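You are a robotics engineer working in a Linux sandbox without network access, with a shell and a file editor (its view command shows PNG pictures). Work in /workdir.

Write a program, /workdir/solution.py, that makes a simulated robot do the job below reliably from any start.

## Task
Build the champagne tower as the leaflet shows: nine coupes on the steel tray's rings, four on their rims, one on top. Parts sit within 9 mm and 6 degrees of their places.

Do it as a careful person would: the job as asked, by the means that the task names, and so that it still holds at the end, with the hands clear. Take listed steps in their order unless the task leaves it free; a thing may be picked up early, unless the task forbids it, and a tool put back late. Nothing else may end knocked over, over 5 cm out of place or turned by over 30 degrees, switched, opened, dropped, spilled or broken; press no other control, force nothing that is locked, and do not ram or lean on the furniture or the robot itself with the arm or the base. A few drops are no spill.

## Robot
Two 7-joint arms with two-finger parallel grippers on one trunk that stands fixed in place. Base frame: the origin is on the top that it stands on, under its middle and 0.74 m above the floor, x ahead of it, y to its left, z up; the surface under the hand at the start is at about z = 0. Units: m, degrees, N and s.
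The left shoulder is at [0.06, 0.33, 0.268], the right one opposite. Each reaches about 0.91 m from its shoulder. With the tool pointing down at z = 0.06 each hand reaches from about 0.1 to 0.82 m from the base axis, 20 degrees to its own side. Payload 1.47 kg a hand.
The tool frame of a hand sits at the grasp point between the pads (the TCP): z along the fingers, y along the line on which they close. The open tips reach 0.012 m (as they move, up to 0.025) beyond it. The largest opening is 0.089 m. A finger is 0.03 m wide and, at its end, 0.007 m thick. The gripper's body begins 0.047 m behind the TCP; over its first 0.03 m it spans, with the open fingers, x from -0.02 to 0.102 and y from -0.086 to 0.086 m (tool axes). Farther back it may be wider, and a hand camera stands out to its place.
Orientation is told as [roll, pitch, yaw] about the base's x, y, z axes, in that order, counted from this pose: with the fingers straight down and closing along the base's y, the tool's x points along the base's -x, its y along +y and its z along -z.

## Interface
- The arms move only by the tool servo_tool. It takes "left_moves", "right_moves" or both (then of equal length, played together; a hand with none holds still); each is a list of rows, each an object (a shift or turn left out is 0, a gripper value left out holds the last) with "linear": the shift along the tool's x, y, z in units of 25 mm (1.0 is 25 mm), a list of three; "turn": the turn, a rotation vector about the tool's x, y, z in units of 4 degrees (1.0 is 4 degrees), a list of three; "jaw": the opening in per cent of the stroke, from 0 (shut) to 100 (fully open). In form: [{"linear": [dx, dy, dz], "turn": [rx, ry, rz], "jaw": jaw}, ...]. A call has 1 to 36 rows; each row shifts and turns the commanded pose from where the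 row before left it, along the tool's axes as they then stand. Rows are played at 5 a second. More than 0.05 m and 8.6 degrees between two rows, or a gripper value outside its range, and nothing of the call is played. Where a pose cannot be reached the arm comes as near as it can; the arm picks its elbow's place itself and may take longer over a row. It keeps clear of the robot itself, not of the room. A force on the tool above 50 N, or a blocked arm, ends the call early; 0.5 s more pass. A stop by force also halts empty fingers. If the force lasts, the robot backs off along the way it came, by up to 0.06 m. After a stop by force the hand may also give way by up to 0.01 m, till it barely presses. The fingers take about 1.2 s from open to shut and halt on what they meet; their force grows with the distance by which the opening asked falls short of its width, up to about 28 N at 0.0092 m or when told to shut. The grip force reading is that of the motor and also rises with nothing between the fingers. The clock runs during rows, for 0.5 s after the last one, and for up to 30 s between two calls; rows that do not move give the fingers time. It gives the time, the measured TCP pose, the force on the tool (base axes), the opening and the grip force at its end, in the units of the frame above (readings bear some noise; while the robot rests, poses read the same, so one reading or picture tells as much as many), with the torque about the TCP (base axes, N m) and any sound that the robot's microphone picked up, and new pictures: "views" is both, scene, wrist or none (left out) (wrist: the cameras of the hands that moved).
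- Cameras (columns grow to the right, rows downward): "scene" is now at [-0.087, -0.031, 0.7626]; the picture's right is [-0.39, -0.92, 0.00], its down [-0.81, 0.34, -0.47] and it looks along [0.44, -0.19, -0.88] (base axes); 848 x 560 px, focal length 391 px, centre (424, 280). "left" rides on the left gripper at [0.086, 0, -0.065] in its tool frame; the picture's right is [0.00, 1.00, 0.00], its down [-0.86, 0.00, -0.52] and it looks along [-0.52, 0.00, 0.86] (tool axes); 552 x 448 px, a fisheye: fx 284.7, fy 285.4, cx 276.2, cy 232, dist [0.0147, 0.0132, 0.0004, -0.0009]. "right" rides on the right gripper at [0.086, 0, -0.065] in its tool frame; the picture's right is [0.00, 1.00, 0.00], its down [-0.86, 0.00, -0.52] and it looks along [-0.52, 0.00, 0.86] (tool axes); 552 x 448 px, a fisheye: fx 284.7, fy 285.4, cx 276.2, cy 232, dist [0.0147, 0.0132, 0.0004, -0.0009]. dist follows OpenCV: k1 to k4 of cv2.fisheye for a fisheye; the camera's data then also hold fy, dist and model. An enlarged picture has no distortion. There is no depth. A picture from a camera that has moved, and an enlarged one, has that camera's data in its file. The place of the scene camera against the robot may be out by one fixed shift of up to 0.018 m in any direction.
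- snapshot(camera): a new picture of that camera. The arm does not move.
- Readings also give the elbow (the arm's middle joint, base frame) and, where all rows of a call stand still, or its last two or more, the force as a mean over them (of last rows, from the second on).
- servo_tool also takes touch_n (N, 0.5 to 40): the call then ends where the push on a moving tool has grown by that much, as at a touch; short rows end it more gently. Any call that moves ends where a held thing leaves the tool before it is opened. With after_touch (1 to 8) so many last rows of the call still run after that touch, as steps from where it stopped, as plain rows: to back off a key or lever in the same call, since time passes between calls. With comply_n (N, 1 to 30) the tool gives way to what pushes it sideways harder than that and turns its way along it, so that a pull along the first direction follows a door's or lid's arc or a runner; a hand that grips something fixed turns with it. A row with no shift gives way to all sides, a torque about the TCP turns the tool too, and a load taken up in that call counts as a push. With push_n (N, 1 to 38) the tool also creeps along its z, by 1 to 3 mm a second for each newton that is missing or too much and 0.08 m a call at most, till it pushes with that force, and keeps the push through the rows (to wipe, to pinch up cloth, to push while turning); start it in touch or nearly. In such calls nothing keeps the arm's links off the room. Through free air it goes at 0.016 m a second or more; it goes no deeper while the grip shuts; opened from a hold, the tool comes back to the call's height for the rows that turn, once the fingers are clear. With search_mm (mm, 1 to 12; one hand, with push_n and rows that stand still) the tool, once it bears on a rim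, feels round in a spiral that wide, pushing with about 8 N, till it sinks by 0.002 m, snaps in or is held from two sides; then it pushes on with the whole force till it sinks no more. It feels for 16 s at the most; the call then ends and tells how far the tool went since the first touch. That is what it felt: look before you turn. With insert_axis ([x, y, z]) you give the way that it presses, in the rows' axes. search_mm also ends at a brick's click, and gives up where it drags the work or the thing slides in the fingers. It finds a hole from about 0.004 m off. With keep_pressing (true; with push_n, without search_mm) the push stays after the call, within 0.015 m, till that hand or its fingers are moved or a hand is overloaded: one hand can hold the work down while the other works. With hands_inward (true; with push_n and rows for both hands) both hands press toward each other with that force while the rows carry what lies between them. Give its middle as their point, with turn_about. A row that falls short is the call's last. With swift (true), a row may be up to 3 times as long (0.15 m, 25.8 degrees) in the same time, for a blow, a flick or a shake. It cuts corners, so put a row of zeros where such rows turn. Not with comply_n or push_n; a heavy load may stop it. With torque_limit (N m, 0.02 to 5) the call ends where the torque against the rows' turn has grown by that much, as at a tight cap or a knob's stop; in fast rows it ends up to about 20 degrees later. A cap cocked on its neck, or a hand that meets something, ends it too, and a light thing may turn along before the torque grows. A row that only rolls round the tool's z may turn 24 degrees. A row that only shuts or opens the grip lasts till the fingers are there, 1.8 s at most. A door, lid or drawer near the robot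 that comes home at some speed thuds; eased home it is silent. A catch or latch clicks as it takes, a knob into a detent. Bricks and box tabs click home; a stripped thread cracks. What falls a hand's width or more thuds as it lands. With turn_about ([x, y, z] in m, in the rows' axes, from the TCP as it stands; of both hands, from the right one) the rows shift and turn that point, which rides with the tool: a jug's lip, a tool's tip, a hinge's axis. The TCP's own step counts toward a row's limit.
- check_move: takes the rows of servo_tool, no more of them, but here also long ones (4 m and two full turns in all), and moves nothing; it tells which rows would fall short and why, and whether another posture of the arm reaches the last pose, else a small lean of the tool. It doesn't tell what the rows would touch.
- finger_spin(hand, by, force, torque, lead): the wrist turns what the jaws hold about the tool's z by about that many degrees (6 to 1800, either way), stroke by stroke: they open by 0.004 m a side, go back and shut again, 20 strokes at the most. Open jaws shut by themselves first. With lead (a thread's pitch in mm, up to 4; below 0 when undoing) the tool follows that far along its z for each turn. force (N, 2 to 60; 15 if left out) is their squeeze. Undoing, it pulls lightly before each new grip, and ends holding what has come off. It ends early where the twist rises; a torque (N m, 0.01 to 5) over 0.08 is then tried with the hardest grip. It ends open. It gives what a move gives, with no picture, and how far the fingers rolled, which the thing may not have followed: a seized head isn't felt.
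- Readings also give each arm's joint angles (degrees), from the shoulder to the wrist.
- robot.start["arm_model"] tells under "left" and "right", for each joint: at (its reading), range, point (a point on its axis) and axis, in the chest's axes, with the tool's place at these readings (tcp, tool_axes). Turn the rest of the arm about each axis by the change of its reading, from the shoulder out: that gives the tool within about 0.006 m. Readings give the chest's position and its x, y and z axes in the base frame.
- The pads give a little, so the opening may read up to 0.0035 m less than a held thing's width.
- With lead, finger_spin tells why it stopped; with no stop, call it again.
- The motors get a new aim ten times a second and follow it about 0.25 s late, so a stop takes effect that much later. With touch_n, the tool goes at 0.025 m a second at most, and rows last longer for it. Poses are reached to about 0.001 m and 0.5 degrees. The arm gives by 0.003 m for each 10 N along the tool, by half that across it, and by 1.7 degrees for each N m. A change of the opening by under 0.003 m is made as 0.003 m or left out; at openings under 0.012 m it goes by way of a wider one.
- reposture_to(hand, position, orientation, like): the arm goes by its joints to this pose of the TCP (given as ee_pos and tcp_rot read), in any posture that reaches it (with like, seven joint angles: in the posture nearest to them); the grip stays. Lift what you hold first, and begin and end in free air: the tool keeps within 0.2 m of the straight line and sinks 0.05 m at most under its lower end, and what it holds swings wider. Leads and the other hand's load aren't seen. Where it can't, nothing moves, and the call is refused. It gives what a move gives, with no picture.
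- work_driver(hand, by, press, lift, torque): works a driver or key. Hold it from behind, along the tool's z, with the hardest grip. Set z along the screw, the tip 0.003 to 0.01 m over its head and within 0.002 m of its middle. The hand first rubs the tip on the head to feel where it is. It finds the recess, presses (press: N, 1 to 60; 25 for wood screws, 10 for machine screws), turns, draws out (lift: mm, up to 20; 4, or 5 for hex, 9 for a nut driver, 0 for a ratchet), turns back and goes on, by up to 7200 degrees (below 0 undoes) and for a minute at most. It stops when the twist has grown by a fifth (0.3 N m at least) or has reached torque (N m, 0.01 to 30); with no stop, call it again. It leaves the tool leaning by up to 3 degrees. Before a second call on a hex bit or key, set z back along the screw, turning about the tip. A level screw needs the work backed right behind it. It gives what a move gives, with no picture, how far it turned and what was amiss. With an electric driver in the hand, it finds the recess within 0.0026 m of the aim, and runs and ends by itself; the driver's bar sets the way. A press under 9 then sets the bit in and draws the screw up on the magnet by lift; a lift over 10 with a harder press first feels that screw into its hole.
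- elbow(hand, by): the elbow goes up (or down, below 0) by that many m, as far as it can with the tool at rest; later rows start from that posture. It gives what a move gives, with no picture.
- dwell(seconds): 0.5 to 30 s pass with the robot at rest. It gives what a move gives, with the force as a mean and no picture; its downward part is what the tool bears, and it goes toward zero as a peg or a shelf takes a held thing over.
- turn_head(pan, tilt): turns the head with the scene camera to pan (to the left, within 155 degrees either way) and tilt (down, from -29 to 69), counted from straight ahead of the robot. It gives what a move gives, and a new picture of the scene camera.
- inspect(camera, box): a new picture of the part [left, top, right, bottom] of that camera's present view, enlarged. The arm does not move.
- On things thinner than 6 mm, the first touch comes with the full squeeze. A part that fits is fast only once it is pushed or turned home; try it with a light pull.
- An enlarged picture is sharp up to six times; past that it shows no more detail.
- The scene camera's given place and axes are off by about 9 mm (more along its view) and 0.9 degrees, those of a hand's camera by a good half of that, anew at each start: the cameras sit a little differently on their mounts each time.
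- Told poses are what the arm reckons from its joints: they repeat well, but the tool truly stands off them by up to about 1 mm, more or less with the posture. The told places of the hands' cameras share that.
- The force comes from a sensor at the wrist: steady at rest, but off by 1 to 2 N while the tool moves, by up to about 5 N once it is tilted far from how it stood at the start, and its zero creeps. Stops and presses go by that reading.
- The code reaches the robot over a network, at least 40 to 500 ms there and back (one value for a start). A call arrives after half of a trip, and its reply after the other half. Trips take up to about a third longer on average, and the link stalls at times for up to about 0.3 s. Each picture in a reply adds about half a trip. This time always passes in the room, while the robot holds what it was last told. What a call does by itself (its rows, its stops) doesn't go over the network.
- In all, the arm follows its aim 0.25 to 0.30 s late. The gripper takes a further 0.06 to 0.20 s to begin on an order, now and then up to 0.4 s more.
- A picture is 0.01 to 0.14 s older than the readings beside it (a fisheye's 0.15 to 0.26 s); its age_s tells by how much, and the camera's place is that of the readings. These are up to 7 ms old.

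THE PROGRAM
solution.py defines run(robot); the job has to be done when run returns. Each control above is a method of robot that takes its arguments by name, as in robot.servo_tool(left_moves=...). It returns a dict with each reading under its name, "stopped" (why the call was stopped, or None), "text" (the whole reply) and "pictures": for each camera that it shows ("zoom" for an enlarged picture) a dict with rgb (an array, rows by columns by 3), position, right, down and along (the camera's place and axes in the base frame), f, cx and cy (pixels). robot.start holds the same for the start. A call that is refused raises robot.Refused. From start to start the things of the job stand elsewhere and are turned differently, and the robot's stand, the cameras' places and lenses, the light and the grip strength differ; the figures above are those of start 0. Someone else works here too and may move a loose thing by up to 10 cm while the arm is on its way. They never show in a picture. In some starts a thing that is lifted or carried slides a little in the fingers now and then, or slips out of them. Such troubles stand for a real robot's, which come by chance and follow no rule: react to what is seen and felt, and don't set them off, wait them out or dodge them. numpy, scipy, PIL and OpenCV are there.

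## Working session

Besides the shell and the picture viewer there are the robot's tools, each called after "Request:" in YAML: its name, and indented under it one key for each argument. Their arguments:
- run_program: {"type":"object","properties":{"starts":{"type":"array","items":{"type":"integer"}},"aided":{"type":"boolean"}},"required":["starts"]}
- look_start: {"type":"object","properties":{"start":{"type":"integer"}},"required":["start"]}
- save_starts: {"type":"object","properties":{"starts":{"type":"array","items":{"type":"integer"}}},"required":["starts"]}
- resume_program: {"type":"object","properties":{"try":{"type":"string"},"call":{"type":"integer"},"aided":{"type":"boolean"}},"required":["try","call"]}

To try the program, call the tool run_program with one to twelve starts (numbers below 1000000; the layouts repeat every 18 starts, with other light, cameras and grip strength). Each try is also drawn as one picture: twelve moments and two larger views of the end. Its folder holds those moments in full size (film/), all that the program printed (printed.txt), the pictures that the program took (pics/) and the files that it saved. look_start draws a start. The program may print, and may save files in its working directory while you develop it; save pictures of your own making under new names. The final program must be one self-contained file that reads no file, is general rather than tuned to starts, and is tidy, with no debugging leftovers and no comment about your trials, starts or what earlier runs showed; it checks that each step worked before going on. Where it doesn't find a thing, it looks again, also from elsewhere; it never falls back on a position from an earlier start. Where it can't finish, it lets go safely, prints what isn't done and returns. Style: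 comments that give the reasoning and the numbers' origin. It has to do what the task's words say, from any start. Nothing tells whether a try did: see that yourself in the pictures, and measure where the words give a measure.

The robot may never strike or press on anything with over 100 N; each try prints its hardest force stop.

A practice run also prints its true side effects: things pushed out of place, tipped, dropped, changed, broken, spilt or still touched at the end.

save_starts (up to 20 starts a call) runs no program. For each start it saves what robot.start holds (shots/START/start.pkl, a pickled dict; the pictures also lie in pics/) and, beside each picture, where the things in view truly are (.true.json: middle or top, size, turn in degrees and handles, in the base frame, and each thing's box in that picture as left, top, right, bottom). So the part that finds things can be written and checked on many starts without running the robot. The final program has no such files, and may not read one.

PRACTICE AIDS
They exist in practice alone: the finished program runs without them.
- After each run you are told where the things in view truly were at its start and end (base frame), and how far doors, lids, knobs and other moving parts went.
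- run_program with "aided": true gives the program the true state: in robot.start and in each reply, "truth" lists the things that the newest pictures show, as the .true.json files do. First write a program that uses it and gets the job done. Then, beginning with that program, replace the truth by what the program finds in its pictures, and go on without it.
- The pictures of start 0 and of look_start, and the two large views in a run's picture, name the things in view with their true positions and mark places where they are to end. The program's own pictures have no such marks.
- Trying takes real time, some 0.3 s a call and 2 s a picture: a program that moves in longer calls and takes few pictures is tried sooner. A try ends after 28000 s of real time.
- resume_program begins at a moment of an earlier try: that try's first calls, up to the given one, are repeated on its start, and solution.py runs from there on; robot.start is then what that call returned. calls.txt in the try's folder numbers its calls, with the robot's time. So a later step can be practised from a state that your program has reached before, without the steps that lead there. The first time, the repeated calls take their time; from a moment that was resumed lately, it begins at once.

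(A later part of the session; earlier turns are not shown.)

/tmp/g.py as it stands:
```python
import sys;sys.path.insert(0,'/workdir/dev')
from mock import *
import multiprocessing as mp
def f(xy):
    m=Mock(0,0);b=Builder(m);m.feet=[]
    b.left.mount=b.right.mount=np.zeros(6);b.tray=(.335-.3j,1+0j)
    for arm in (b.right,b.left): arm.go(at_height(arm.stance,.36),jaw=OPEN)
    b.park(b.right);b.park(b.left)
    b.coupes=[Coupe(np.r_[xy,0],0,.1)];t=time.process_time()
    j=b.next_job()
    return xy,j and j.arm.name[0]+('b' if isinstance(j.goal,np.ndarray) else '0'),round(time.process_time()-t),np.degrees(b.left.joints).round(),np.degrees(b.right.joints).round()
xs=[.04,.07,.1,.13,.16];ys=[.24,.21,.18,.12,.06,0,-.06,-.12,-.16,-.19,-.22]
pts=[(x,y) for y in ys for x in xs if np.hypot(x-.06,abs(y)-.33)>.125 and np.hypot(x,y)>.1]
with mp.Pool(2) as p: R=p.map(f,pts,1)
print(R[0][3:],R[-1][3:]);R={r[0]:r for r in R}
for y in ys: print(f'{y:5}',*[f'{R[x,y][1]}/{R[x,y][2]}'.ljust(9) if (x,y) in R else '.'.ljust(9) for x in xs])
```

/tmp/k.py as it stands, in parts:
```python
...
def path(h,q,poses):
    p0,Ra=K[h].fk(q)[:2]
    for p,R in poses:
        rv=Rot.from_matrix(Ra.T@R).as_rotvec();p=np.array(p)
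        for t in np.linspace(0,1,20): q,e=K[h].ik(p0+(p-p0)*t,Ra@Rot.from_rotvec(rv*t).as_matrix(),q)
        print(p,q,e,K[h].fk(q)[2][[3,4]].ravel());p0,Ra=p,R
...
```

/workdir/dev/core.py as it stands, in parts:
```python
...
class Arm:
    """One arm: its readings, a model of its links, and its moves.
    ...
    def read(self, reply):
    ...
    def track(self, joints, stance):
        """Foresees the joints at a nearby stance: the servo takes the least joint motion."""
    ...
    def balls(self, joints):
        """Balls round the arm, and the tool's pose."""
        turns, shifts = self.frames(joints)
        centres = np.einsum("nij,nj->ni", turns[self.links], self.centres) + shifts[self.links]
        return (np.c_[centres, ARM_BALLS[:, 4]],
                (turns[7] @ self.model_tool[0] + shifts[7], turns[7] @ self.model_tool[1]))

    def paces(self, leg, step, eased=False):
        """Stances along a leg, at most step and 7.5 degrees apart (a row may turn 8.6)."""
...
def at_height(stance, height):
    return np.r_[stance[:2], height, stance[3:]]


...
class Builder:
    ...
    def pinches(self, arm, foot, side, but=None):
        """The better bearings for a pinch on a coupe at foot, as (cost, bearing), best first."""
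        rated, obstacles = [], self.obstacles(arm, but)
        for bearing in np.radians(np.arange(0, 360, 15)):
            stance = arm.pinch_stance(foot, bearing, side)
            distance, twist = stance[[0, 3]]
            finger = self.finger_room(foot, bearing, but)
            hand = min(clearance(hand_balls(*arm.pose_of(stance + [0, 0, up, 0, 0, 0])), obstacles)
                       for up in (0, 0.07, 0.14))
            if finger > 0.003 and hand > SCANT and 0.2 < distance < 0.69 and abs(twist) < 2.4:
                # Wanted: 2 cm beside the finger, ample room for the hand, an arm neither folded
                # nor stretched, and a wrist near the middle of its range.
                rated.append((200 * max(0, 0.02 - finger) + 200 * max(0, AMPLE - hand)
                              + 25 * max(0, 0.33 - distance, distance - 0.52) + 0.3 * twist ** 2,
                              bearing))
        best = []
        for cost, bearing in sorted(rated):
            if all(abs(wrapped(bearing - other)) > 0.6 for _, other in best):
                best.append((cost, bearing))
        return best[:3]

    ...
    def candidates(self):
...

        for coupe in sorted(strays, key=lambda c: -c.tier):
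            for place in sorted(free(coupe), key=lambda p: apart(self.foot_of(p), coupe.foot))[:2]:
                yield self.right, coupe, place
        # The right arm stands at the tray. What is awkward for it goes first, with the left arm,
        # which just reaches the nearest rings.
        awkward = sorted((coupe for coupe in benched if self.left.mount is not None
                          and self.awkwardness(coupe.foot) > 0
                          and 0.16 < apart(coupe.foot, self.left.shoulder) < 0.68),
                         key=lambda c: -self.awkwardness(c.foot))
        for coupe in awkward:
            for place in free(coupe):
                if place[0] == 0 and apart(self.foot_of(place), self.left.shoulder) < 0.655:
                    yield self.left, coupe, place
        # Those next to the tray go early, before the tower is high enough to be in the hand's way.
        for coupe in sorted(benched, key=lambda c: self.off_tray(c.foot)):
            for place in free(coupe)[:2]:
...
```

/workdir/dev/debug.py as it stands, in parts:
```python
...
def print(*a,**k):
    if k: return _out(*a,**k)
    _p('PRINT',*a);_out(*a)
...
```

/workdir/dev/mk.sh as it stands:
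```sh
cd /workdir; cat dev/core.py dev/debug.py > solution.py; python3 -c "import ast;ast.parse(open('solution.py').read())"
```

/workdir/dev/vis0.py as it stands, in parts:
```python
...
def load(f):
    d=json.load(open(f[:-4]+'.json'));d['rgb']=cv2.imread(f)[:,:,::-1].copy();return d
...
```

```bash
cd /workdir; export OMP_NUM_THREADS=1 OPENBLAS_NUM_THREADS=1; python3 - <<'E'
import pickle,numpy as np
s=pickle.load(open('shots/0/start.pkl','rb'))
print(s['arm_model']['left']['range']);print(s['arm_model']['right']['range'])
E
sed -i 's/hand > SCANT and 0.2 < distance < 0.69/hand > SCANT and 0.16 < distance < 0.69/; s/and 0.16 < apart(coupe.foot, self.left.shoulder) < 0.68/and apart(coupe.foot, self.left.shoulder) < 0.68/' dev/core.py
python3 /tmp/g.py
```

```text
[[-175.0, 175.0], [-116.0, 118.0], [-175.0, 175.0], [-3.0, 181.0], [-175.0, 175.0], [-95.0, 178.0], [-175.0, 175.0]]
[[-175.0, 175.0], [-116.0, 118.0], [-175.0, 175.0], [-3.0, 181.0], [-175.0, 175.0], [-95.0, 178.0], [-175.0, 175.0]]
(array([-89., -14.,  47., 105.,  10.,  85.,  -9.]), array([-81.,  -9.,  10., 105.,   2.,  84.,  -2.])) (array([-89., -14.,  47., 105.,  10.,  85.,  -9.]), array([-81.,  -9.,  10., 105.,   2.,  84.,  -2.]))
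 0.24 .         .         .         .         None/9   
 0.21 .         .         None/16   l0/1      l0/0     
 0.18 l0/2      l0/0      l0/0      l0/0      l0/0     
 0.12 r0/10     l0/0      l0/0      l0/0      l0/0     
 0.06 .         .         l0/0      l0/0      l0/0     
    0 .         .         .         r0/4      r0/1     
-0.06 .         .         r0/3      r0/1      r0/3     
-0.12 l0/0      l0/0      l0/0      l0/0      l0/0     
-0.16 l0/0      l0/0      l0/0      l0/0      l0/0     
-0.19 l0/0      l0/0      l0/0      l0/0      l0/0     
-0.22 .         .         .         None/4    r0/10    
```

```bash
cd /workdir; export OMP_NUM_THREADS=1 OPENBLAS_NUM_THREADS=1; time python3 dev/mock.py "range(18)" "[0]" > /tmp/m1.txt; cat /tmp/m1.txt
```

```text
L0 s0 OK  err 0.3 t 627 calls 197 pics 94 sw 27 moved 0 cpu 52 plan 0.6 l0 l0 l0 r0 r0 r0 r0 r0 r0 r1 r1 r1 r1 r2
   robot:36 wall:26 column:99 leaflet:38 hand-bowl:49 tip-rim:6 -grasp:-0 bowl-bowl:4 foot-bowl:13
L1 s0 OK  err 0.5 t 615 calls 193 pics 93 sw 24 moved 0 cpu 52 plan 0.5 l0 l0 l0 r0 r0 r0 r0 r0 r0 r1 r1 r1 r1 r2
   robot:35 wall:25 column:98 leaflet:27 hand-bowl:49 tip-rim:6 -grasp:-0 bowl-bowl:4 foot-bowl:13
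L2 s0 OK  err 0.5 t 626 calls 195 pics 94 sw 22 moved 0 cpu 50 plan 0.5 l0 l0 l0 r0 r0 r0 r0 r0 r0 r1 r1 r1 r1 r2
   robot:28 wall:21 column:94 leaflet:36 hand-bowl:49 tip-rim:6 -grasp:-0 bowl-bowl:4 foot-bowl:13
L3 s0 OK  err 0.4 t 608 calls 190 pics 93 sw 22 moved 0 cpu 49 plan 0.4 l0 l0 l0 r0 r0 r0 r0 r0 r0 r1 r1 r1 r1 r2
   robot:37 wall:26 column:99 leaflet:30 hand-bowl:49 tip-rim:6 -grasp:-0 bowl-bowl:4 foot-bowl:13
L4 s0 OK  err 0.5 t 622 calls 196 pics 93 sw 25 moved 0 cpu 47 plan 0.5 l0 l0 l0 r0 r0 r0 r0 r0 r0 r1 r1 r1 r1 r2
   robot:30 wall:30 column:73 leaflet:76 hand-bowl:49 tip-rim:6 -grasp:-0 bowl-bowl:4 foot-bowl:13
L5 s0 OK  err 0.5 t 605 calls 187 pics 92 sw 20 moved 0 cpu 48 plan 0.5 l0 l0 r0 r0 r0 r0 r0 r0 r0 r1 r1 r1 r1 r2
   robot:36 wall:22 column:98 leaflet:31 hand-bowl:49 tip-rim:6 -grasp:-0 bowl-bowl:4 foot-bowl:13
L6 s0 OK  err 0.5 t 626 calls 193 pics 95 sw 22 moved 0 cpu 50 plan 0.6 l0 l0 r0 r0 r0 r0 r0 r0 r0 r1 r1 r1 r1 r2
   robot:34 wall:23 column:72 leaflet:39 hand-bowl:49 tip-rim:6 -grasp:-0 bowl-bowl:4 foot-bowl:13
L7 s0 OK  err 0.5 t 599 calls 182 pics 93 sw 16 moved 0 cpu 47 plan 0.4 l0 l0 r0 r0 r0 r0 r0 r0 r0 r1 r1 r1 r1 r2
   robot:34 wall:29 column:97 leaflet:31 hand-bowl:49 tip-rim:6 -grasp:-0 bowl-bowl:4 foot-bowl:13
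L8 s0 OK  err 0.9 t 617 calls 192 pics 92 sw 22 moved 0 cpu 52 plan 3.8 l0 r0 r0 r0 r0 r0 r0 r0 r0 r1 r1 r1 r1 r2
   robot:33 wall:23 column:96 leaflet:33 hand-bowl:49 tip-rim:6 -grasp:-0 bowl-bowl:3 foot-bowl:12
L9 s0 OK  err 0.4 t 637 calls 203 pics 94 sw 33 moved 0 cpu 55 plan 2.1 l0 l0 l0 r0 r0 r0 r0 r0 r0 r1 r1 r1 r1 r2
   robot:46 wall:14 column:72 leaflet:34 hand-bowl:49 tip-rim:6 -grasp:-0 bowl-bowl:4 foot-bowl:13
L10 s0 OK  err 0.3 t 611 calls 190 pics 93 sw 22 moved 0 cpu 51 plan 0.9 l0 l0 l0 r0 r0 r0 r0 r0 r0 r1 r1 r1 r1 r2
   robot:41 wall:16 column:109 leaflet:38 hand-bowl:49 tip-rim:6 -grasp:-0 bowl-bowl:4 foot-bowl:13
L11 s0 OK  err 0.4 t 621 calls 190 pics 94 sw 23 moved 0 cpu 52 plan 0.6 l0 l0 r0 r0 r0 r0 r0 r0 r0 r1 r1 r1 r1 r2
   robot:37 wall:21 column:98 leaflet:32 hand-bowl:49 tip-rim:6 -grasp:-0 bowl-bowl:4 foot-bowl:13
L12 s0 OK  err 0.5 t 627 calls 197 pics 93 sw 24 moved 0 cpu 51 plan 0.5 l0 l0 l0 r0 r0 r0 r0 r0 r0 r1 r1 r1 r1 r2
   robot:31 wall:24 column:74 leaflet:57 hand-bowl:49 tip-rim:6 -grasp:-0 bowl-bowl:4 foot-bowl:13
L13 s0 OK  err 0.5 t 619 calls 191 pics 93 sw 19 moved 0 cpu 54 plan 2.5 l0 l0 l0 r0 r0 r0 r0 r0 r0 r1 r1 r1 r1 r2
   robot:32 wall:22 column:97 leaflet:34 hand-bowl:49 tip-rim:6 -grasp:-0 bowl-bowl:4 foot-bowl:13
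L14 s0 OK  err 1.0 t 616 calls 186 pics 95 sw 17 moved 0 cpu 62 plan 3.6 l0 r0 r0 r0 r0 r0 r0 r0 r0 r1 r1 r1 r1 r2
   robot:42 wall:12 column:95 leaflet:47 hand-bowl:49 tip-rim:6 -grasp:-0 bowl-bowl:3 foot-bowl:12
L15 s0 OK  err 0.5 t 608 calls 189 pics 92 sw 22 moved 0 cpu 53 plan 0.5 l0 l0 r0 r0 r0 r0 r0 r0 r0 r1 r1 r1 r1 r2
   robot:41 wall:24 column:106 leaflet:40 hand-bowl:49 tip-rim:6 -grasp:-0 bowl-bowl:4 foot-bowl:12
L16 s0 OK  err 0.4 t 610 calls 189 pics 92 sw 22 moved 0 cpu 52 plan 0.5 l0 l0 r0 r0 r0 r0 r0 r0 r0 r1 r1 r1 r1 r2
   robot:21 wall:25 column:87 leaflet:25 hand-bowl:49 tip-rim:6 -grasp:-0 bowl-bowl:4 foot-bowl:13
L17 s0 OK  err 0.4 t 602 calls 188 pics 92 sw 19 moved 0 cpu 50 plan 0.5 l0 l0 l0 r0 r0 r0 r0 r0 r0 r1 r1 r1 r1 r2
   robot:23 wall:27 column:92 leaflet:45 hand-bowl:49 tip-rim:6 -grasp:-0 bowl-bowl:4 foot-bowl:13
real	7m49.119s
user	15m15.371s
sys	0m11.447s
```

```bash
cd /workdir; cp dev/core.py dev/core_v2.py; bash dev/mk.sh
```

```text
(no output)
```

Request:
run_program:
  starts: [36,33,29,24]
  aided: true

```text
start 36: the program ran to its end; ended at 641 s after 193 calls; force stops 0; side effects: none; picture: runs/009_start36/film.png
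truly, at the start (base frame, m): square steel tray middle [0.335, -0.3, 0.007], turned 90.0 degrees; gold-rimmed coupe middle [0.224, 0.25, 0.055], turned -16.0 degrees; gold-rimmed coupe middle [0.205, 0.085, 0.055], turned 165.0 degrees; gold-rimmed coupe middle [0.333, 0.038, 0.055], turned -180.0 degrees; gold-rimmed coupe middle [0.452, 0.136, 0.055], turned 83.0 degrees; gold-rimmed coupe middle [0.059, -0.16, 0.055], turned -137.0 degrees; gold-rimmed coupe middle [0.335, -0.068, 0.055], turned -48.0 degrees; gold-rimmed coupe middle [0.463, -0.082, 0.055], turned -3.0 degrees; gold-rimmed coupe middle [0.322, -0.814, 0.055], turned 149.0 degrees; gold-rimmed coupe middle [0.213, -0.677, 0.055], turned 52.0 degrees; gold-rimmed coupe middle [0.335, -0.65, 0.055], turned 100.0 degrees; gold-rimmed coupe middle [0.469, -0.706, 0.055], turned 6.0 degrees; gold-rimmed coupe middle [0.199, -0.537, 0.055], turned 174.0 degrees; gold-rimmed coupe middle [0.335, -0.532, 0.055], turned -149.0 degrees; gold-rimmed coupe middle [0.461, -0.529, 0.055], turned -112.0 degrees; leaflet middle [0.028, -0.655, 0.133], turned 91.0 degrees
truly, at the end (base frame, m): square steel tray middle [0.335, -0.3, 0.007], turned 90.0 degrees; gold-rimmed coupe middle [0.427, -0.208, 0.059], turned 59.0 degrees; gold-rimmed coupe middle [0.38, -0.346, 0.17], turned 75.0 degrees; gold-rimmed coupe middle [0.427, -0.3, 0.059], turned -165.0 degrees; gold-rimmed coupe middle [0.334, -0.208, 0.059], turned 95.0 degrees; gold-rimmed coupe middle [0.242, -0.209, 0.059], turned -106.0 degrees; gold-rimmed coupe middle [0.335, -0.299, 0.059], turned -32.0 degrees; gold-rimmed coupe middle [0.244, -0.392, 0.059], turned -3.0 degrees; gold-rimmed coupe middle [0.335, -0.299, 0.281], turned 120.0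 degrees; gold-rimmed coupe middle [0.287, -0.254, 0.17], turned 84.0 degrees; gold-rimmed coupe middle [0.289, -0.345, 0.17], turned 87.0 degrees; gold-rimmed coupe middle [0.38, -0.255, 0.17], turned 9.0 degrees; gold-rimmed coupe middle [0.427, -0.392, 0.059], turned -80.0 degrees; gold-rimmed coupe middle [0.336, -0.392, 0.059], turned -61.0 degrees; gold-rimmed coupe middle [0.242, -0.3, 0.059], turned -10.0 degrees; leaflet middle [0.028, -0.655, 0.133], turned 91.0 degrees
Setback: stopped in row 8 (right hand): the arm was blocked (forearm on something outside); the commanded pose is now the measured one
The tower stands.

start 33: the program ran to its end; ended at 638 s after 180 calls; force stops 0; side effects: none; picture: runs/009_start33/film.png
truly, at the start (base frame, m): square steel tray middle [0.335, -0.25, 0.007], turned 90.0 degrees; gold-rimmed coupe middle [0.332, 0.273, 0.055], turned -5.0 degrees; gold-rimmed coupe middle [0.189, 0.186, 0.055], turned -82.0 degrees; gold-rimmed coupe middle [0.335, 0.1, 0.055], turned -159.0 degrees; gold-rimmed coupe middle [0.455, 0.117, 0.055], turned -116.0 degrees; gold-rimmed coupe middle [0.188, 0.019, 0.055], turned 30.0 degrees; gold-rimmed coupe middle [0.325, -0.018, 0.055], turned -58.0 degrees; gold-rimmed coupe middle [0.453, -0.018, 0.055], turned -11.0 degrees; gold-rimmed coupe middle [0.393, -0.753, 0.055], turned -80.0 degrees; gold-rimmed coupe middle [0.202, -0.715, 0.055], turned -96.0 degrees; gold-rimmed coupe middle [0.342, -0.598, 0.055], turned 85.0 degrees; gold-rimmed coupe middle [0.469, -0.612, 0.055], turned 9.0 degrees; gold-rimmed coupe middle [0.2, -0.489, 0.055], turned -163.0 degrees; gold-rimmed coupe middle [0.335, -0.482, 0.055], turned -149.0 degrees; gold-rimmed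 coupe middle [0.458, -0.476, 0.055], turned -104.0 degrees; leaflet middle [-0.018, -0.623, 0.133], turned 100.0 degrees
truly, at the end (base frame, m): square steel tray middle [0.335, -0.25, 0.007], turned 90.0 degrees; gold-rimmed coupe middle [0.244, -0.251, 0.059], turned 41.0 degrees; gold-rimmed coupe middle [0.384, -0.295, 0.17], turned -116.0 degrees; gold-rimmed coupe middle [0.288, -0.294, 0.17], turned 95.0 degrees; gold-rimmed coupe middle [0.244, -0.158, 0.059], turned -146.0 degrees; gold-rimmed coupe middle [0.427, -0.342, 0.059], turned -45.0 degrees; gold-rimmed coupe middle [0.334, -0.158, 0.059], turned -105.0 degrees; gold-rimmed coupe middle [0.335, -0.249, 0.059], turned 36.0 degrees; gold-rimmed coupe middle [0.334, -0.249, 0.281], turned -95.0 degrees; gold-rimmed coupe middle [0.382, -0.203, 0.17], turned -4.0 degrees; gold-rimmed coupe middle [0.427, -0.159, 0.059], turned 159.0 degrees; gold-rimmed coupe middle [0.288, -0.203, 0.17], turned 6.0 degrees; gold-rimmed coupe middle [0.427, -0.25, 0.059], turned -50.0 degrees; gold-rimmed coupe middle [0.335, -0.341, 0.059], turned -166.0 degrees; gold-rimmed coupe middle [0.243, -0.341, 0.059], turned -150.0 degrees; leaflet middle [-0.018, -0.623, 0.133], turned 100.0 degrees
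Setback: a coupe is no longer where it was seen
The tower stands.

start 29: the program ran to its end; ended at 663 s after 191 calls; force stops 0; side effects: none; picture: runs/009_start29/film.png
truly, at the start (base frame, m): square steel tray middle [0.335, -0.3, 0.007], turned 90.0 degrees; gold-rimmed coupe middle [0.355, 0.193, 0.055], turned 179.0 degrees; gold-rimmed coupe middle [0.208, 0.169, 0.055], turned -170.0 degrees; gold-rimmed coupe middle [0.314, 0.05, 0.055], turned -167.0 degrees; gold-rimmed coupe middle [0.448, 0.065, 0.055], turned -121.0 degrees; gold-rimmed coupe middle [0.068, -0.148, 0.055], turned -141.0 degrees; gold-rimmed coupe middle [0.335, -0.068, 0.055], turned -48.0 degrees; gold-rimmed coupe middle [0.464, -0.065, 0.055], turned -10.0 degrees; gold-rimmed coupe middle [0.384, -0.836, 0.055], turned 98.0 degrees; gold-rimmed coupe middle [0.203, -0.659, 0.055], turned 30.0 degrees; gold-rimmed coupe middle [0.25, -0.823, 0.055], turned -30.0 degrees; gold-rimmed coupe middle [0.4, -0.703, 0.055], turned 3.0 degrees; gold-rimmed coupe middle [0.213, -0.537, 0.055], turned 177.0 degrees; gold-rimmed coupe middle [0.335, -0.532, 0.055], turned -149.0 degrees; gold-rimmed coupe middle [0.453, -0.532, 0.055], turned -112.0 degrees; leaflet middle [-0.017, -0.702, 0.133], turned 101.0 degrees
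truly, at the end (base frame, m): square steel tray middle [0.335, -0.3, 0.007], turned 90.0 degrees; gold-rimmed coupe middle [0.336, -0.208, 0.059], turned -151.0 degrees; gold-rimmed coupe middle [0.381, -0.345, 0.17], turned 143.0 degrees; gold-rimmed coupe middle [0.426, -0.299, 0.059], turned 150.0 degrees; gold-rimmed coupe middle [0.29, -0.345, 0.17], turned 76.0 degrees; gold-rimmed coupe middle [0.243, -0.207, 0.059], turned -113.0 degrees; gold-rimmed coupe middle [0.243, -0.392, 0.059], turned -166.0 degrees; gold-rimmed coupe middle [0.335, -0.298, 0.059], turned 20.0 degrees; gold-rimmed coupe middle [0.334, -0.298, 0.281], turned 51.0 degrees; gold-rimmed coupe middle [0.427, -0.207, 0.059], turned 122.0 degrees; gold-rimmed coupe middle [0.381, -0.251, 0.17], turned 30.0 degrees; gold-rimmed coupe middle [0.29, -0.253, 0.17], turned 19.0 degrees; gold-rimmed coupe middle [0.427, -0.391, 0.059], turned -81.0 degrees; gold-rimmed coupe middle [0.335, -0.392, 0.059], turned -59.0 degrees; gold-rimmed coupe middle [0.243, -0.299, 0.059], turned -25.0 degrees; leaflet middle [-0.017, -0.702, 0.133], turned 101.0 degrees
The tower stands.

start 24: the program ran to its end; ended at 667 s after 192 calls; force stops 0; side effects: none; picture: runs/009_start24/film.png
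truly, at the start (base frame, m): square steel tray middle [0.335, -0.3, 0.007], turned 90.0 degrees; gold-rimmed coupe middle [0.121, 0.194, 0.055], turned -134.0 degrees; gold-rimmed coupe middle [0.261, 0.082, 0.055], turned -165.0 degrees; gold-rimmed coupe middle [0.332, 0.203, 0.055], turned -174.0 degrees; gold-rimmed coupe middle [0.406, 0.046, 0.055], turned -91.0 degrees; gold-rimmed coupe middle [0.163, -0.042, 0.055], turned -76.0 degrees; gold-rimmed coupe middle [0.335, -0.068, 0.055], turned -48.0 degrees; gold-rimmed coupe middle [0.453, -0.068, 0.055], turned -11.0 degrees; gold-rimmed coupe middle [0.345, -0.817, 0.055], turned -143.0 degrees; gold-rimmed coupe middle [0.203, -0.671, 0.055], turned 98.0 degrees; gold-rimmed coupe middle [0.336, -0.678, 0.055], turned 87.0 degrees; gold-rimmed coupe middle [0.47, -0.678, 0.055], turned 2.0 degrees; gold-rimmed coupe middle [0.189, -0.553, 0.055], turned 179.0 degrees; gold-rimmed coupe middle [0.312, -0.535, 0.055], turned -155.0 degrees; gold-rimmed coupe middle [0.45, -0.542, 0.055], turned -109.0 degrees; leaflet middle [-0.002, -0.648, 0.133], turned 100.0 degrees
truly, at the end (base frame, m): square steel tray middle [0.335, -0.3, 0.007], turned 90.0 degrees; gold-rimmed coupe middle [0.242, -0.209, 0.059], turned -31.0 degrees; gold-rimmed coupe middle [0.381, -0.253, 0.17], turned 135.0 degrees; gold-rimmed coupe middle [0.334, -0.21, 0.059], turned -116.0 degrees; gold-rimmed coupe middle [0.427, -0.207, 0.059], turned -105.0 degrees; gold-rimmed coupe middle [0.428, -0.3, 0.059], turned -89.0 degrees; gold-rimmed coupe middle [0.244, -0.3, 0.059], turned -16.0 degrees; gold-rimmed coupe middle [0.243, -0.393, 0.059], turned -15.0 degrees; gold-rimmed coupe middle [0.337, -0.3, 0.281], turned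 171.0 degrees; gold-rimmed coupe middle [0.29, -0.346, 0.17], turned 96.0 degrees; gold-rimmed coupe middle [0.289, -0.255, 0.17], turned -140.0 degrees; gold-rimmed coupe middle [0.382, -0.346, 0.17], turned 1.0 degrees; gold-rimmed coupe middle [0.427, -0.392, 0.059], turned -60.0 degrees; gold-rimmed coupe middle [0.335, -0.392, 0.059], turned -170.0 degrees; gold-rimmed coupe middle [0.337, -0.301, 0.059], turned -22.0 degrees; leaflet middle [-0.002, -0.648, 0.133], turned 100.0 degrees
The tower stands.
```

```bash
ls /workdir/runs
```

```text
002_start1
003_start0
004_start0
005_start0
006_start0
007_start0
008_start3
009_start24
009_start29
009_start33
009_start36
```

```bash
cd /workdir/runs; for d in 009*; do echo $d; tail -n 2 $d/dbg.txt | cut -c1-100; done; grep -n -B14 -A12 "blocked" 009_start36/dbg.txt | cut -c1-260 | head -60
```

```text
009_start24
#192 666.7 w2234 repos r n=0 [0.2075, -0.7343, 0.3584] [0.1, -0.1, 110.3] F [0.6, 0.3, 0.2] gap 0.01
PRINT The tower stands.
009_start29
#191 662.5 w2240 repos r n=0 [0.2072, -0.7349, 0.3605] [0.2, 0.3, 109.9] F [-0.1, -0.3, 0.5] gap 0.0
PRINT The tower stands.
009_start33
#180 637.9 w2154 repos r n=0 [0.2055, -0.7333, 0.3594] [0.4, 0.0, 110.1] F [-0.6, 1.3, -0.3] gap 0.0
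PRINT The tower stands.
009_start36
#193 641.2 w2156 repos r n=0 [0.2063, -0.7334, 0.3591] [0.3, -0.2, 109.7] F [1.1, 0.9, -0.5] gap 0.0
PRINT The tower stands.
99-#65 220.3 w623 servo r n=8 [0.4825, -0.1179, 0.1503] [0.0, 0.0, -150.0] F [-0.2, 0.6, -0.6] gap 0.0192 [-22, 9, 50, 123, -9, 51, 3] PIC
100-  LOOK seen 1 known 14 (array([ 0.463 , -0.0837, -0.    ]), 'true err [-0.  -1.7  0.5] tilt 0') 0.2s
101-#66 223.6 w630 servo r n=12 [0.4837, -0.1184, 0.1198] [0.0, 0.0, -150.0] F [-0.5, 0.4, -0.4] gap 0.0192 [-20, 13, 48, 125, -13, 47, 6] 
102-#67 226.8 w640 servo r n=10 [0.4832, -0.1187, 0.1318] [0.1, 0.0, -150.0] F [0.1, 0.3, -2.1] gap 0.0068 [-20, 12, 48, 124, -12, 49, 5] PIC
103-  GRIP [ -0.7 -40.1  11.4] [0.7 0.1] foot [ 0.4614 -0.085   0.0117] true err [ 0.  -1.7  0.2] tilt 0 0.2s
104-#68 232.1 w658 servo r n=22 [0.2634, -0.4284, 0.264] [0.2, 0.6, -149.9] F [-0.1, 0.4, -2.0] gap 0.0068 [-35, -53, 6, 152, 5, 81, -62] PIC
105-  GRIP [ -1.1 -40.   11.8] [0.5 0. ] foot [ 0.2428 -0.3945  0.1434] true err [-0.4 -0.4 -0.1] tilt 1 0.3s
106-  DRIFT [0.2 0.6 0. ]
107-#69 239.1 w683 servo r n=29 [0.2641, -0.4261, 0.1543] [0.1, 0.6, -149.9] F [-0.1, 0.5, -1.7] gap 0.0068 [-33, -50, 8, 168, 8, 61, -62] PIC the right forearm leant on something, up to 27 N
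108-  GRIP [ -1.3 -40.1  12. ] [0.7 0. ] foot [ 0.2429 -0.3923  0.0335] true err [-1.  -1.2 -1. ] tilt 1 0.2s
109-#70 242.6 w693 servo r n=13 [0.2638, -0.427, 0.1253] [-0.5, 0.7, -149.9] F [0.2, 0.3, -2.1] gap 0.0068 [-33, -46, 8, 172, 8, 54, -62] 
110-#71 243.8 w696 servo r n=3 [0.2639, -0.4271, 0.1245] [-0.5, 0.7, -149.9] F [0.2, 0.4, -2.0] gap 0.0068 [-33, -46, 8, 172, 8, 54, -62] 
111-#72 245.1 w699 servo r n=3 [0.2639, -0.4272, 0.1242] [-0.5, 0.7, -149.9] F [-0.1, 0.4, -1.2] gap 0.0068 [-33, -46, 8, 172, 8, 54, -62] 
112-#73 246.3 w704 servo r n=3 [0.2642, -0.4273, 0.1241] [-0.5, 0.6, -149.9] F [0.2, 0.7, 1.8] gap 0.0068 [-33, -46, 8, 172, 8, 54, -62] 
113:#74 250.4 w716 servo r n=11 [0.2637, -0.4252, 0.2175] [0.2, 0.1, -149.5] F [-0.1, 0.4, -0.5] gap 0.0196 [-38, -54, 11, 159, 9, 74, -65] PIC the right forearm leant on something, up to 59 N hardest press of base, trunk or arm so far: 59 N stops so far: 1 st
114:PRINT Setback: stopped in row 8 (right hand): the arm was blocked (forearm on something outside); the commanded pose is now the measured one
115-#75 252.9 w723 servo r n=9 [0.2636, -0.4251, 0.2603] [-0.1, -0.1, -149.5] F [0.0, 0.8, -0.5] gap 0.0196 [-38, -54, 9, 152, 8, 81, -64] PIC hardest press of base, trunk or arm so far: 59 N stops so far: 1
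116-  LOOK seen 7 known 14 (array([ 0.2429, -0.3926,  0.0035]), 'true err [-1.1 -0.6  0. ] tilt 0') 0.4s
117-PLAN right [ 0.4594 -0.5296  0.    ] (0, -1.0, 0.0) 0.5s (-1, 240, 345, True, 8)
118-#76 256.8 w731 servo r n=11 [0.4684, -0.521, 0.2602] [0.0, 0.1, -149.5] F [-0.2, 0.5, -0.6] gap 0.0196 [-41, -5, 16, 117, 2, 68, -57]  hardest press of base, trunk or arm so far: 59 N stops so far: 1
119-#77 258.0 w733 repos r n=0 [0.4682, -0.5209, 0.26] [0.0, 0.0, -149.5] F [0.0, 0.6, -0.6] gap 0.0196 [-26, -5, 1, 117, 0, 68, -56]  hardest press of base, trunk or arm so far: 59 N stops so far: 1
120-#78 259.4 w736 repos r n=0 [0.4683, -0.5211, 0.26] [0.0, 0.1, -149.5] F [-0.2, 0.3, -0.6] gap 0.0196 [6, -6, -30, 117, -3, 68, -53]  hardest press of base, trunk or arm so far: 59 N stops so far: 1
121-#79 260.9 w738 repos r n=0 [0.468, -0.5214, 0.2604] [-0.1, 0.0, -149.6] F [0.1, 0.5, -0.5] gap 0.0196 [37, -10, -59, 117, -9, 68, -49]  hardest press of base, trunk or arm so far: 59 N stops so far: 1
122-#80 264.5 w747 servo r n=15 [0.4397, -0.5644, 0.2601] [-0.1, 0.1, 150.1] F [0.0, 0.4, -0.4] gap 0.0196 [25, -10, -53, 118, -8, 68, 5] PIC hardest press of base, trunk or arm so far: 59 N stops so far: 1
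123-  LOOK seen 7 known 14 (array([ 0.4598, -0.5293,  0.    ]), 'true err [-1.2 -0.3  0.5] tilt 0') 0.4s
124-#81 267.2 w755 servo r n=8 [0.439, -0.5647, 0.1497] [-0.1, 0.1, 150.1] F [0.2, 0.1, -0.8] gap 0.0196 [24, 2, -56, 129, 2, 49, -4] PIC hardest press of base, trunk or arm so far: 59 N stops so far: 1
125-  LOOK seen 2 known 14 (array([ 0.4603, -0.5295,  0.    ]), 'true err [-0.7 -0.5  0.5] tilt 0') 0.2s
126-#82 270.5 w763 servo r n=12 [0.4407, -0.5643, 0.1206] [-0.1, 0.1, 150.1] F [0.2, 0.6, -0.3] gap 0.0196 [22, 7, -54, 131, 9, 45, -8]  hardest press of base, trunk or arm so far: 59 N stops so far: 1
```

View /workdir/runs/009_start36/film.png

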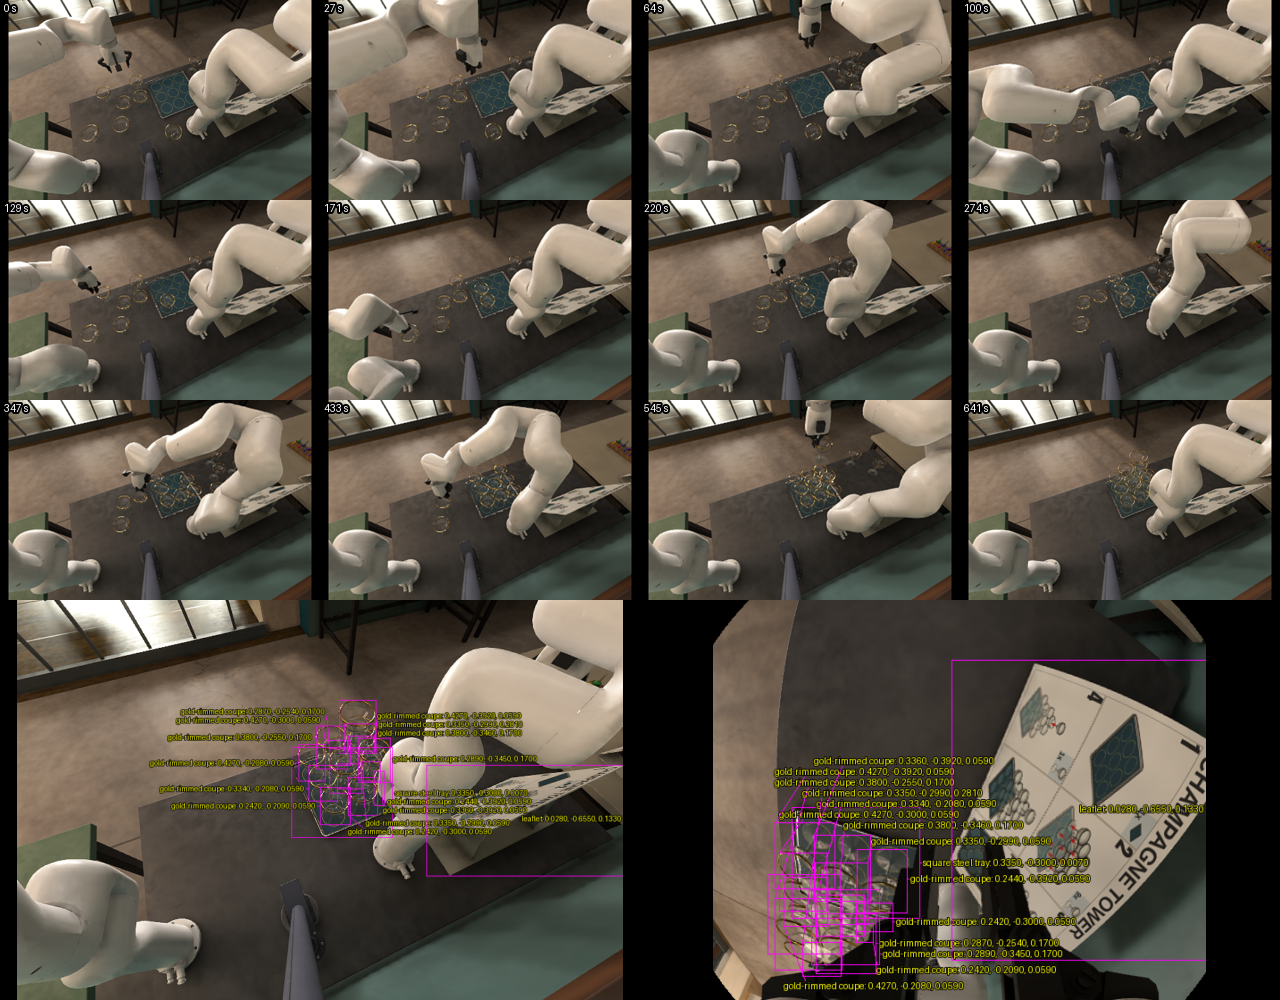

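```bash
cd /workdir; grep -c "leant" runs/009*/dbg.txt; grep -h "leant\|stopped\|fell short" runs/009*/dbg.txt | cut -c1-60,120-330; python3 - <<'E'
import sys,pickle;sys.path.insert(0,'dev')
import numpy as np
from core import *
np.set_printoptions(precision=3,suppress=True,linewidth=200)
class R: start=pickle.load(open('shots/0/start.pkl','rb'))
for run in ('36','33','29','24'):
    rec=pickle.load(open(f'runs/009_start{run}/rec.pkl','rb'))
    A={h:Arm(R,h) for h in('left','right')}
    out=[]
    for n,name,h,r,p in rec:
        if h+'_joint angles' not in r: continue
        q=np.radians(r[h+'_joint angles']);b=A[h].balls(q)[0]
        g=b[:,0]-b[:,3]
        out.append((round(g.min(),3),n,h,int(g.argmin()),b[g.argmin()],r[h+'_joint angles'],r[h+'_elbow'],'leant' in r['text']))
    print(run)
    for o in sorted(out,key=lambda o:o[0])[:6]: print('  ',*o)
E
```

```text
runs/009_start24/dbg.txt:0
runs/009_start29/dbg.txt:0
runs/009_start33/dbg.txt:0
runs/009_start36/dbg.txt:2
#69 239.1 w683 servo r n=29 [0.2641, -0.4261, 0.1543] [0.1, 68, 8, 61, -62] PIC the right forearm leant on something, up to 27 N
#74 250.4 w716 servo r n=11 [0.2637, -0.4252, 0.2175] [0.2, 159, 9, 74, -65] PIC the right forearm leant on something, up to 59 N hardest press of base, trunk or arm so far: 59 N stops so far: 1 stopped in row 8 (right hand): the arm was blocked (forearm on something out
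PRINT Setback: stopped in row 8 (right hand): the arm was bl now the measured one
36
   -0.186 68 right 10 [-0.141 -0.268  0.49   0.045] [-34.9, -53.4, 6.0, 151.8, 5.4, 81.0, -62.2] [-0.104, -0.209, 0.4849] False
   -0.179 75 right 10 [-0.134 -0.255  0.492  0.045] [-38.1, -53.6, 9.3, 152.1, 7.5, 81.2, -64.2] [-0.0962, -0.1971, 0.4842] False
   -0.178 74 right 10 [-0.133 -0.253  0.492  0.045] [-38.2, -54.0, 10.7, 159.2, 8.9, 74.2, -64.7] [-0.096, -0.195, 0.482] True
   -0.174 69 right 10 [-0.129 -0.28   0.502  0.045] [-33.3, -50.2, 8.1, 168.5, 7.6, 61.3, -61.8] [-0.096, -0.2181, 0.4951] True
   -0.161 90 right 9 [-0.111 -0.483  0.461  0.05 ] [44.1, -62.1, -25.7, 151.4, -22.7, 87.9, -43.0] [-0.094, -0.5111, 0.447] False
   -0.16 70 right 10 [-0.115 -0.29   0.515  0.045] [-33.0, -46.1, 8.0, 171.5, 8.1, 54.5, -62.2] [-0.083, -0.2291, 0.509] False
33
   -0.148 50 right 8 [-0.098 -0.445  0.409  0.05 ] [39.0, -58.4, -61.5, 97.2, -52.5, 109.4, 41.4] [-0.0952, -0.5151, 0.4431] False
   -0.148 102 right 9 [-0.098 -0.321  0.523  0.05 ] [20.0, -31.8, 46.8, 130.7, 23.5, 73.8, -20.0] [-0.0691, -0.3359, 0.5361] False
   -0.147 137 right 9 [-0.097 -0.368  0.52   0.05 ] [23.5, -43.2, -7.4, 146.8, -5.2, 76.0, 64.1] [-0.087, -0.4012, 0.5171] False
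   -0.146 56 right 9 [-0.096 -0.519  0.44   0.05 ] [47.7, -66.9, -44.0, 165.7, -39.7, 77.6, 97.8] [-0.084, -0.5429, 0.4179] False
   -0.145 138 right 8 [-0.095 -0.378  0.446  0.05 ] [24.2, -42.8, -8.8, 151.0, -5.4, 72.1, 64.3] [-0.0841, -0.4031, 0.5179] False
   -0.143 57 right 8 [-0.093 -0.475  0.384  0.05 ] [47.0, -64.7, -49.0, 168.9, -44.6, 72.2, 97.8] [-0.082, -0.5399, 0.4239] False
29
   -0.169 51 right 10 [-0.124 -0.223  0.487  0.045] [-42.8, -57.5, 20.9, 150.7, 16.9, 84.6, 42.4] [-0.0888, -0.166, 0.4669] False
   -0.167 57 right 10 [-0.122 -0.225  0.49   0.045] [-42.8, -56.8, 20.7, 151.1, 17.3, 84.1, 42.1] [-0.0881, -0.168, 0.469] False
   -0.159 68 right 9 [-0.109 -0.5    0.448  0.05 ] [43.4, -65.3, -39.9, 167.0, -36.7, 75.1, -25.5] [-0.0979, -0.5261, 0.427] False
   -0.158 137 right 10 [-0.113 -0.358  0.518  0.045] [-10.8, -45.5, 9.9, 147.7, 6.2, 76.7, 54.9] [-0.1079, -0.2889, 0.5099] False
   -0.156 52 right 10 [-0.111 -0.236  0.503  0.045] [-39.8, -54.2, 28.4, 167.3, 24.4, 64.9, 42.1] [-0.086, -0.1759, 0.477] False
   -0.156 67 right 9 [-0.106 -0.504  0.447  0.05 ] [47.8, -65.5, -28.3, 150.9, -25.6, 91.0, -25.7] [-0.0879, -0.5298, 0.431] False
24
   -0.163 73 right 9 [-0.113 -0.493  0.451  0.05 ] [41.9, -64.6, -39.0, 167.4, -36.2, 73.9, -26.4] [-0.1018, -0.5202, 0.4309] False
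   -0.159 72 right 9 [-0.109 -0.499  0.449  0.05 ] [46.3, -65.0, -28.6, 150.9, -24.9, 90.2, -27.2] [-0.0921, -0.5249, 0.4338] False
   -0.158 62 right 10 [-0.113 -0.213  0.491  0.045] [-48.8, -55.5, 16.1, 151.6, 13.2, 83.1, -71.4] [-0.0689, -0.1601, 0.4749] False
   -0.157 55 right 10 [-0.112 -0.213  0.492  0.045] [-49.1, -55.1, 15.8, 151.1, 13.6, 82.9, -71.8] [-0.0682, -0.1611, 0.477] False
   -0.157 78 right 9 [-0.107 -0.5    0.45   0.05 ] [46.9, -64.7, -28.4, 151.0, -25.2, 90.3, -26.5] [-0.09, -0.5261, 0.4349] False
   -0.154 74 right 9 [-0.104 -0.486  0.464  0.05 ] [40.9, -61.2, -42.9, 170.3, -39.6, 68.0, -26.4] [-0.0969, -0.513, 0.443] False
```

```bash
cd /workdir; ls runs/009_start36; sed -n 68,70p runs/009_start36/calls.txt | cut -c1-400; cat > /tmp/pred.py <<'E'
import sys,pickle;sys.path.insert(0,'/workdir/dev')
import numpy as np
from core import *
np.set_printoptions(precision=3,suppress=True,linewidth=200)
class R: start=pickle.load(open('/workdir/shots/0/start.pkl','rb'))
rows=[]
for run in ('36','33','29','24'):
    rec=pickle.load(open(f'/workdir/runs/009_start{run}/rec.pkl','rb'))
    A={h:Arm(R,h) for h in('left','right')}
    prev=None
    for n,name,h,r,p in rec:
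        if h+'_joint angles' not in r: continue
        a=A[h]
        if prev is not None and name=='servo_tool':
            a.read(prev);q0=a.joints;s0=a.stance
            a.read(r);q1=a.joints;s1=a.stance
            z=max(s0[2],s1[2])
            leg=np.array([s0,at_height(s0,z),at_height(s1,z),s1])
            q=q0
            for s in a.paces(leg,.02): q=a.track(q,s)
            b0,b1=a.balls(q)[0],a.balls(q1)[0]
            e=np.linalg.norm(b0[:,:3]-b1[:,:3],axis=1).max()
            rows.append((e,run,n,h,np.degrees(q0).round(),np.degrees(q).round(),np.degrees(q1).round(),((b0[:,0]-b0[:,3]).min()).round(3),((b1[:,0]-b1[:,3]).min()).round(3)))
        prev=r
rows.sort(key=lambda r:-r[0])
print(len(rows),np.percentile([r[0] for r in rows],[50,80,90,95,99]))
for r in rows[:22]: print(round(r[0],3),*r[1:])
print()
for r in rows:
    if r[1]=='36' and 63<=r[2]<=70: print(round(r[0],3),*r[1:])
E
python3 /tmp/pred.py
```

```text
calls.txt
dbg.txt
film
film.png
pics
printed.txt
rec.pkl
solution.py
68 232.1 s servo_tool
69 239.1 s servo_tool
70 242.6 s servo_tool
662 [0.001 0.002 0.004 0.005 0.014]
0.03 29 47 right [-70.  -5.   0. 101.   0.  84.  -0.] [-12. -32.  51. 129.  25.  74. -18.] [ -4. -27.  46. 129.  20.  72. -13.] -0.124 -0.111
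0.02 36 74 right [-33. -46.   8. 172.   8.  54. -62.] [-34. -53.   7. 159.   6.  74. -62.] [-38. -54.  11. 159.   9.  74. -65.] -0.186 -0.178
0.02 29 64 right [ 41. -18. -66. 118. -18.  70.  12.] [ 59.  -6. -91. 130.  -8.  50.   4.] [ 60. -10. -91. 130. -13.  50.   7.] -0.064 -0.067
0.018 33 177 right [ 30. -23.  -6.  96.  -2. 107.  55.] [ -1. -19. -57. 105. -17.  87.  14.] [  4. -22. -60. 104. -20.  88.  17.] -0.112 -0.122
0.017 24 104 right [  8.  -5.  -6. 117.  -1.  68. -58.] [-41. -38. -13. 144.  -8.  73.  72.] [-46. -37.  -8. 144.  -5.  73.  69.] -0.151 -0.14
0.015 33 23 left [-53.  -6.  17. 102.   2.  84.  -1.] [-23. -37.  24. 141.  15.  74. -68.] [-19. -36.  20. 141.  12.  73. -65.] -0.121 -0.122
0.014 36 64 right [-82.  -5.  11. 101.   1.  84.  -1.] [-35.  -2.  61. 113.   2.  68.  -5.] [-25.  -1.  51. 113.   1.  68.  -4.] -0.005 -0.004
0.014 29 92 right [ 42.  10. -14. 122.   3.  49.  -3.] [ 33. -37. -25. 140. -15.  74. -43.] [ 37. -38. -28. 140. -17.  75. -41.] -0.115 -0.113
0.012 24 51 right [-120.   -8.   46.  102.    6.   84.   -5.] [-65. -23.  83. 112.  24.  73. -19.] [-64. -20.  83. 112.  21.  72. -18.] -0.035 -0.033
0.012 36 150 right [ 13.  -5. -11.  99.  -1.  86.  62.] [-10. -28. -43. 130. -20.  71.  17.] [ -6. -29. -46. 130. -22.  72.  19.] -0.142 -0.148
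0.01 36 190 right [ 18. -25.  -4.  97.  -2. 107.  58.] [ -8. -16. -53. 105. -13.  86.  12.] [ -4. -18. -55. 105. -15.  86.  13.] -0.101 -0.108
0.01 29 188 right [ 14. -24.  -2.  97.  -1. 107.  57.] [-12. -15. -50. 105. -12.  85.  10.] [ -7. -17. -53. 105. -14.  86.  12.] -0.096 -0.103
0.01 29 102 right [  6.  -5.  -4. 117.  -0.  68. -57.] [-38. -38.  -9. 144.  -6.  74.  62.] [-40. -38.  -6. 144.  -4.  73.  61.] -0.15 -0.145
0.009 33 51 right [ 39. -58. -62.  97. -53. 109.  41.] [ 79. -54. -67. 119. -48.  90.  40.] [ 80. -56. -67. 118. -49.  91.  41.] -0.084 -0.083
0.009 36 84 right [ 23.   5. -55. 130.   6.  47.  -6.] [ 43. -62. -26. 151. -21.  88. -44.] [ 44. -62. -27. 150. -22.  88. -43.] -0.163 -0.16
0.009 24 43 left [ 73.  20. -14.  87.   5.  75.  58.] [ 24. -17. -50. 105. -13.  85.  11.] [ 28. -18. -53. 105. -14.  86.  12.] -0.049 -0.055
0.008 24 72 right [ 57. -11. -19. 145.  -6.  45.  12.] [ 45. -64. -28. 151. -24.  90. -28.] [ 46. -65. -29. 151. -25.  90. -27.] -0.162 -0.159
0.008 36 57 left [ 63.  30. -14.  72.   7.  79.  50.] [ 16. -13. -45. 104.  -9.  85.   8.] [ 20. -14. -48. 104. -10.  86.   9.] -0.033 -0.04
0.008 36 24 left [-35.  -5.  -0. 101.  -0.  84.  -0.] [ 21.  -6.  64. 114.   6.  69.  37.] [ 26.  -5.  59. 114.   5.  68.  38.] -0.049 -0.045
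0.007 36 108 right [ 42.  -8.  -5. 143.  -1.  46.  -7.] [ 32. -37. -24. 141. -15.  74. -44.] [ 34. -38. -26. 141. -16.  74. -43.] -0.117 -0.116
0.007 33 35 left [-33.   4.  56. 128.  -4.  50.  -4.] [-31.   9.  55. 130. -10.  45.   1.] [-35.  10.  59. 130. -12.  46.   2.] 0.01 0.01
0.007 36 154 right [ -2. -18. -58. 144. -20.  48.  15.] [ 18. -39.   4. 127.   3.  93.  51.] [ 20. -39.   3. 127.   2.  93.  52.] -0.142 -0.14

0.014 36 64 right [-82.  -5.  11. 101.   1.  84.  -1.] [-35.  -2.  61. 113.   2.  68.  -5.] [-25.  -1.  51. 113.   1.  68.  -4.] -0.005 -0.004
0.002 36 65 right [-25.  -1.  51. 113.   1.  68.  -4.] [-23.   9.  51. 123.  -9.  51.   3.] [-22.   9.  50. 123.  -9.  51.   3.] 0.01 0.01
0.002 36 69 right [-35. -53.   6. 152.   5.  81. -62.] [-34. -50.   8. 168.   8.  61. -62.] [-33. -50.   8. 168.   8.  61. -62.] -0.174 -0.174
0.001 36 68 right [-20.  12.  48. 124. -12.  49.   5.] [-35. -53.   6. 152.   5.  81. -62.] [-35. -53.   6. 152.   5.  81. -62.] -0.186 -0.186
0.001 36 70 right [-33. -50.   8. 168.   8.  61. -62.] [-33. -46.   8. 171.   8.  55. -62.] [-33. -46.   8. 172.   8.  54. -62.] -0.16 -0.16
0.001 36 67 right [-20.  13.  48. 125. -13.  47.   6.] [-21.  11.  48. 124. -12.  49.   5.] [-20.  12.  48. 124. -12.  49.   5.] 0.01 0.01
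0.001 36 66 right [-22.   9.  50. 123.  -9.  51.   3.] [-20.  13.  48. 125. -13.  47.   6.] [-20.  13.  48. 125. -13.  47.   6.] 0.01 0.01
```

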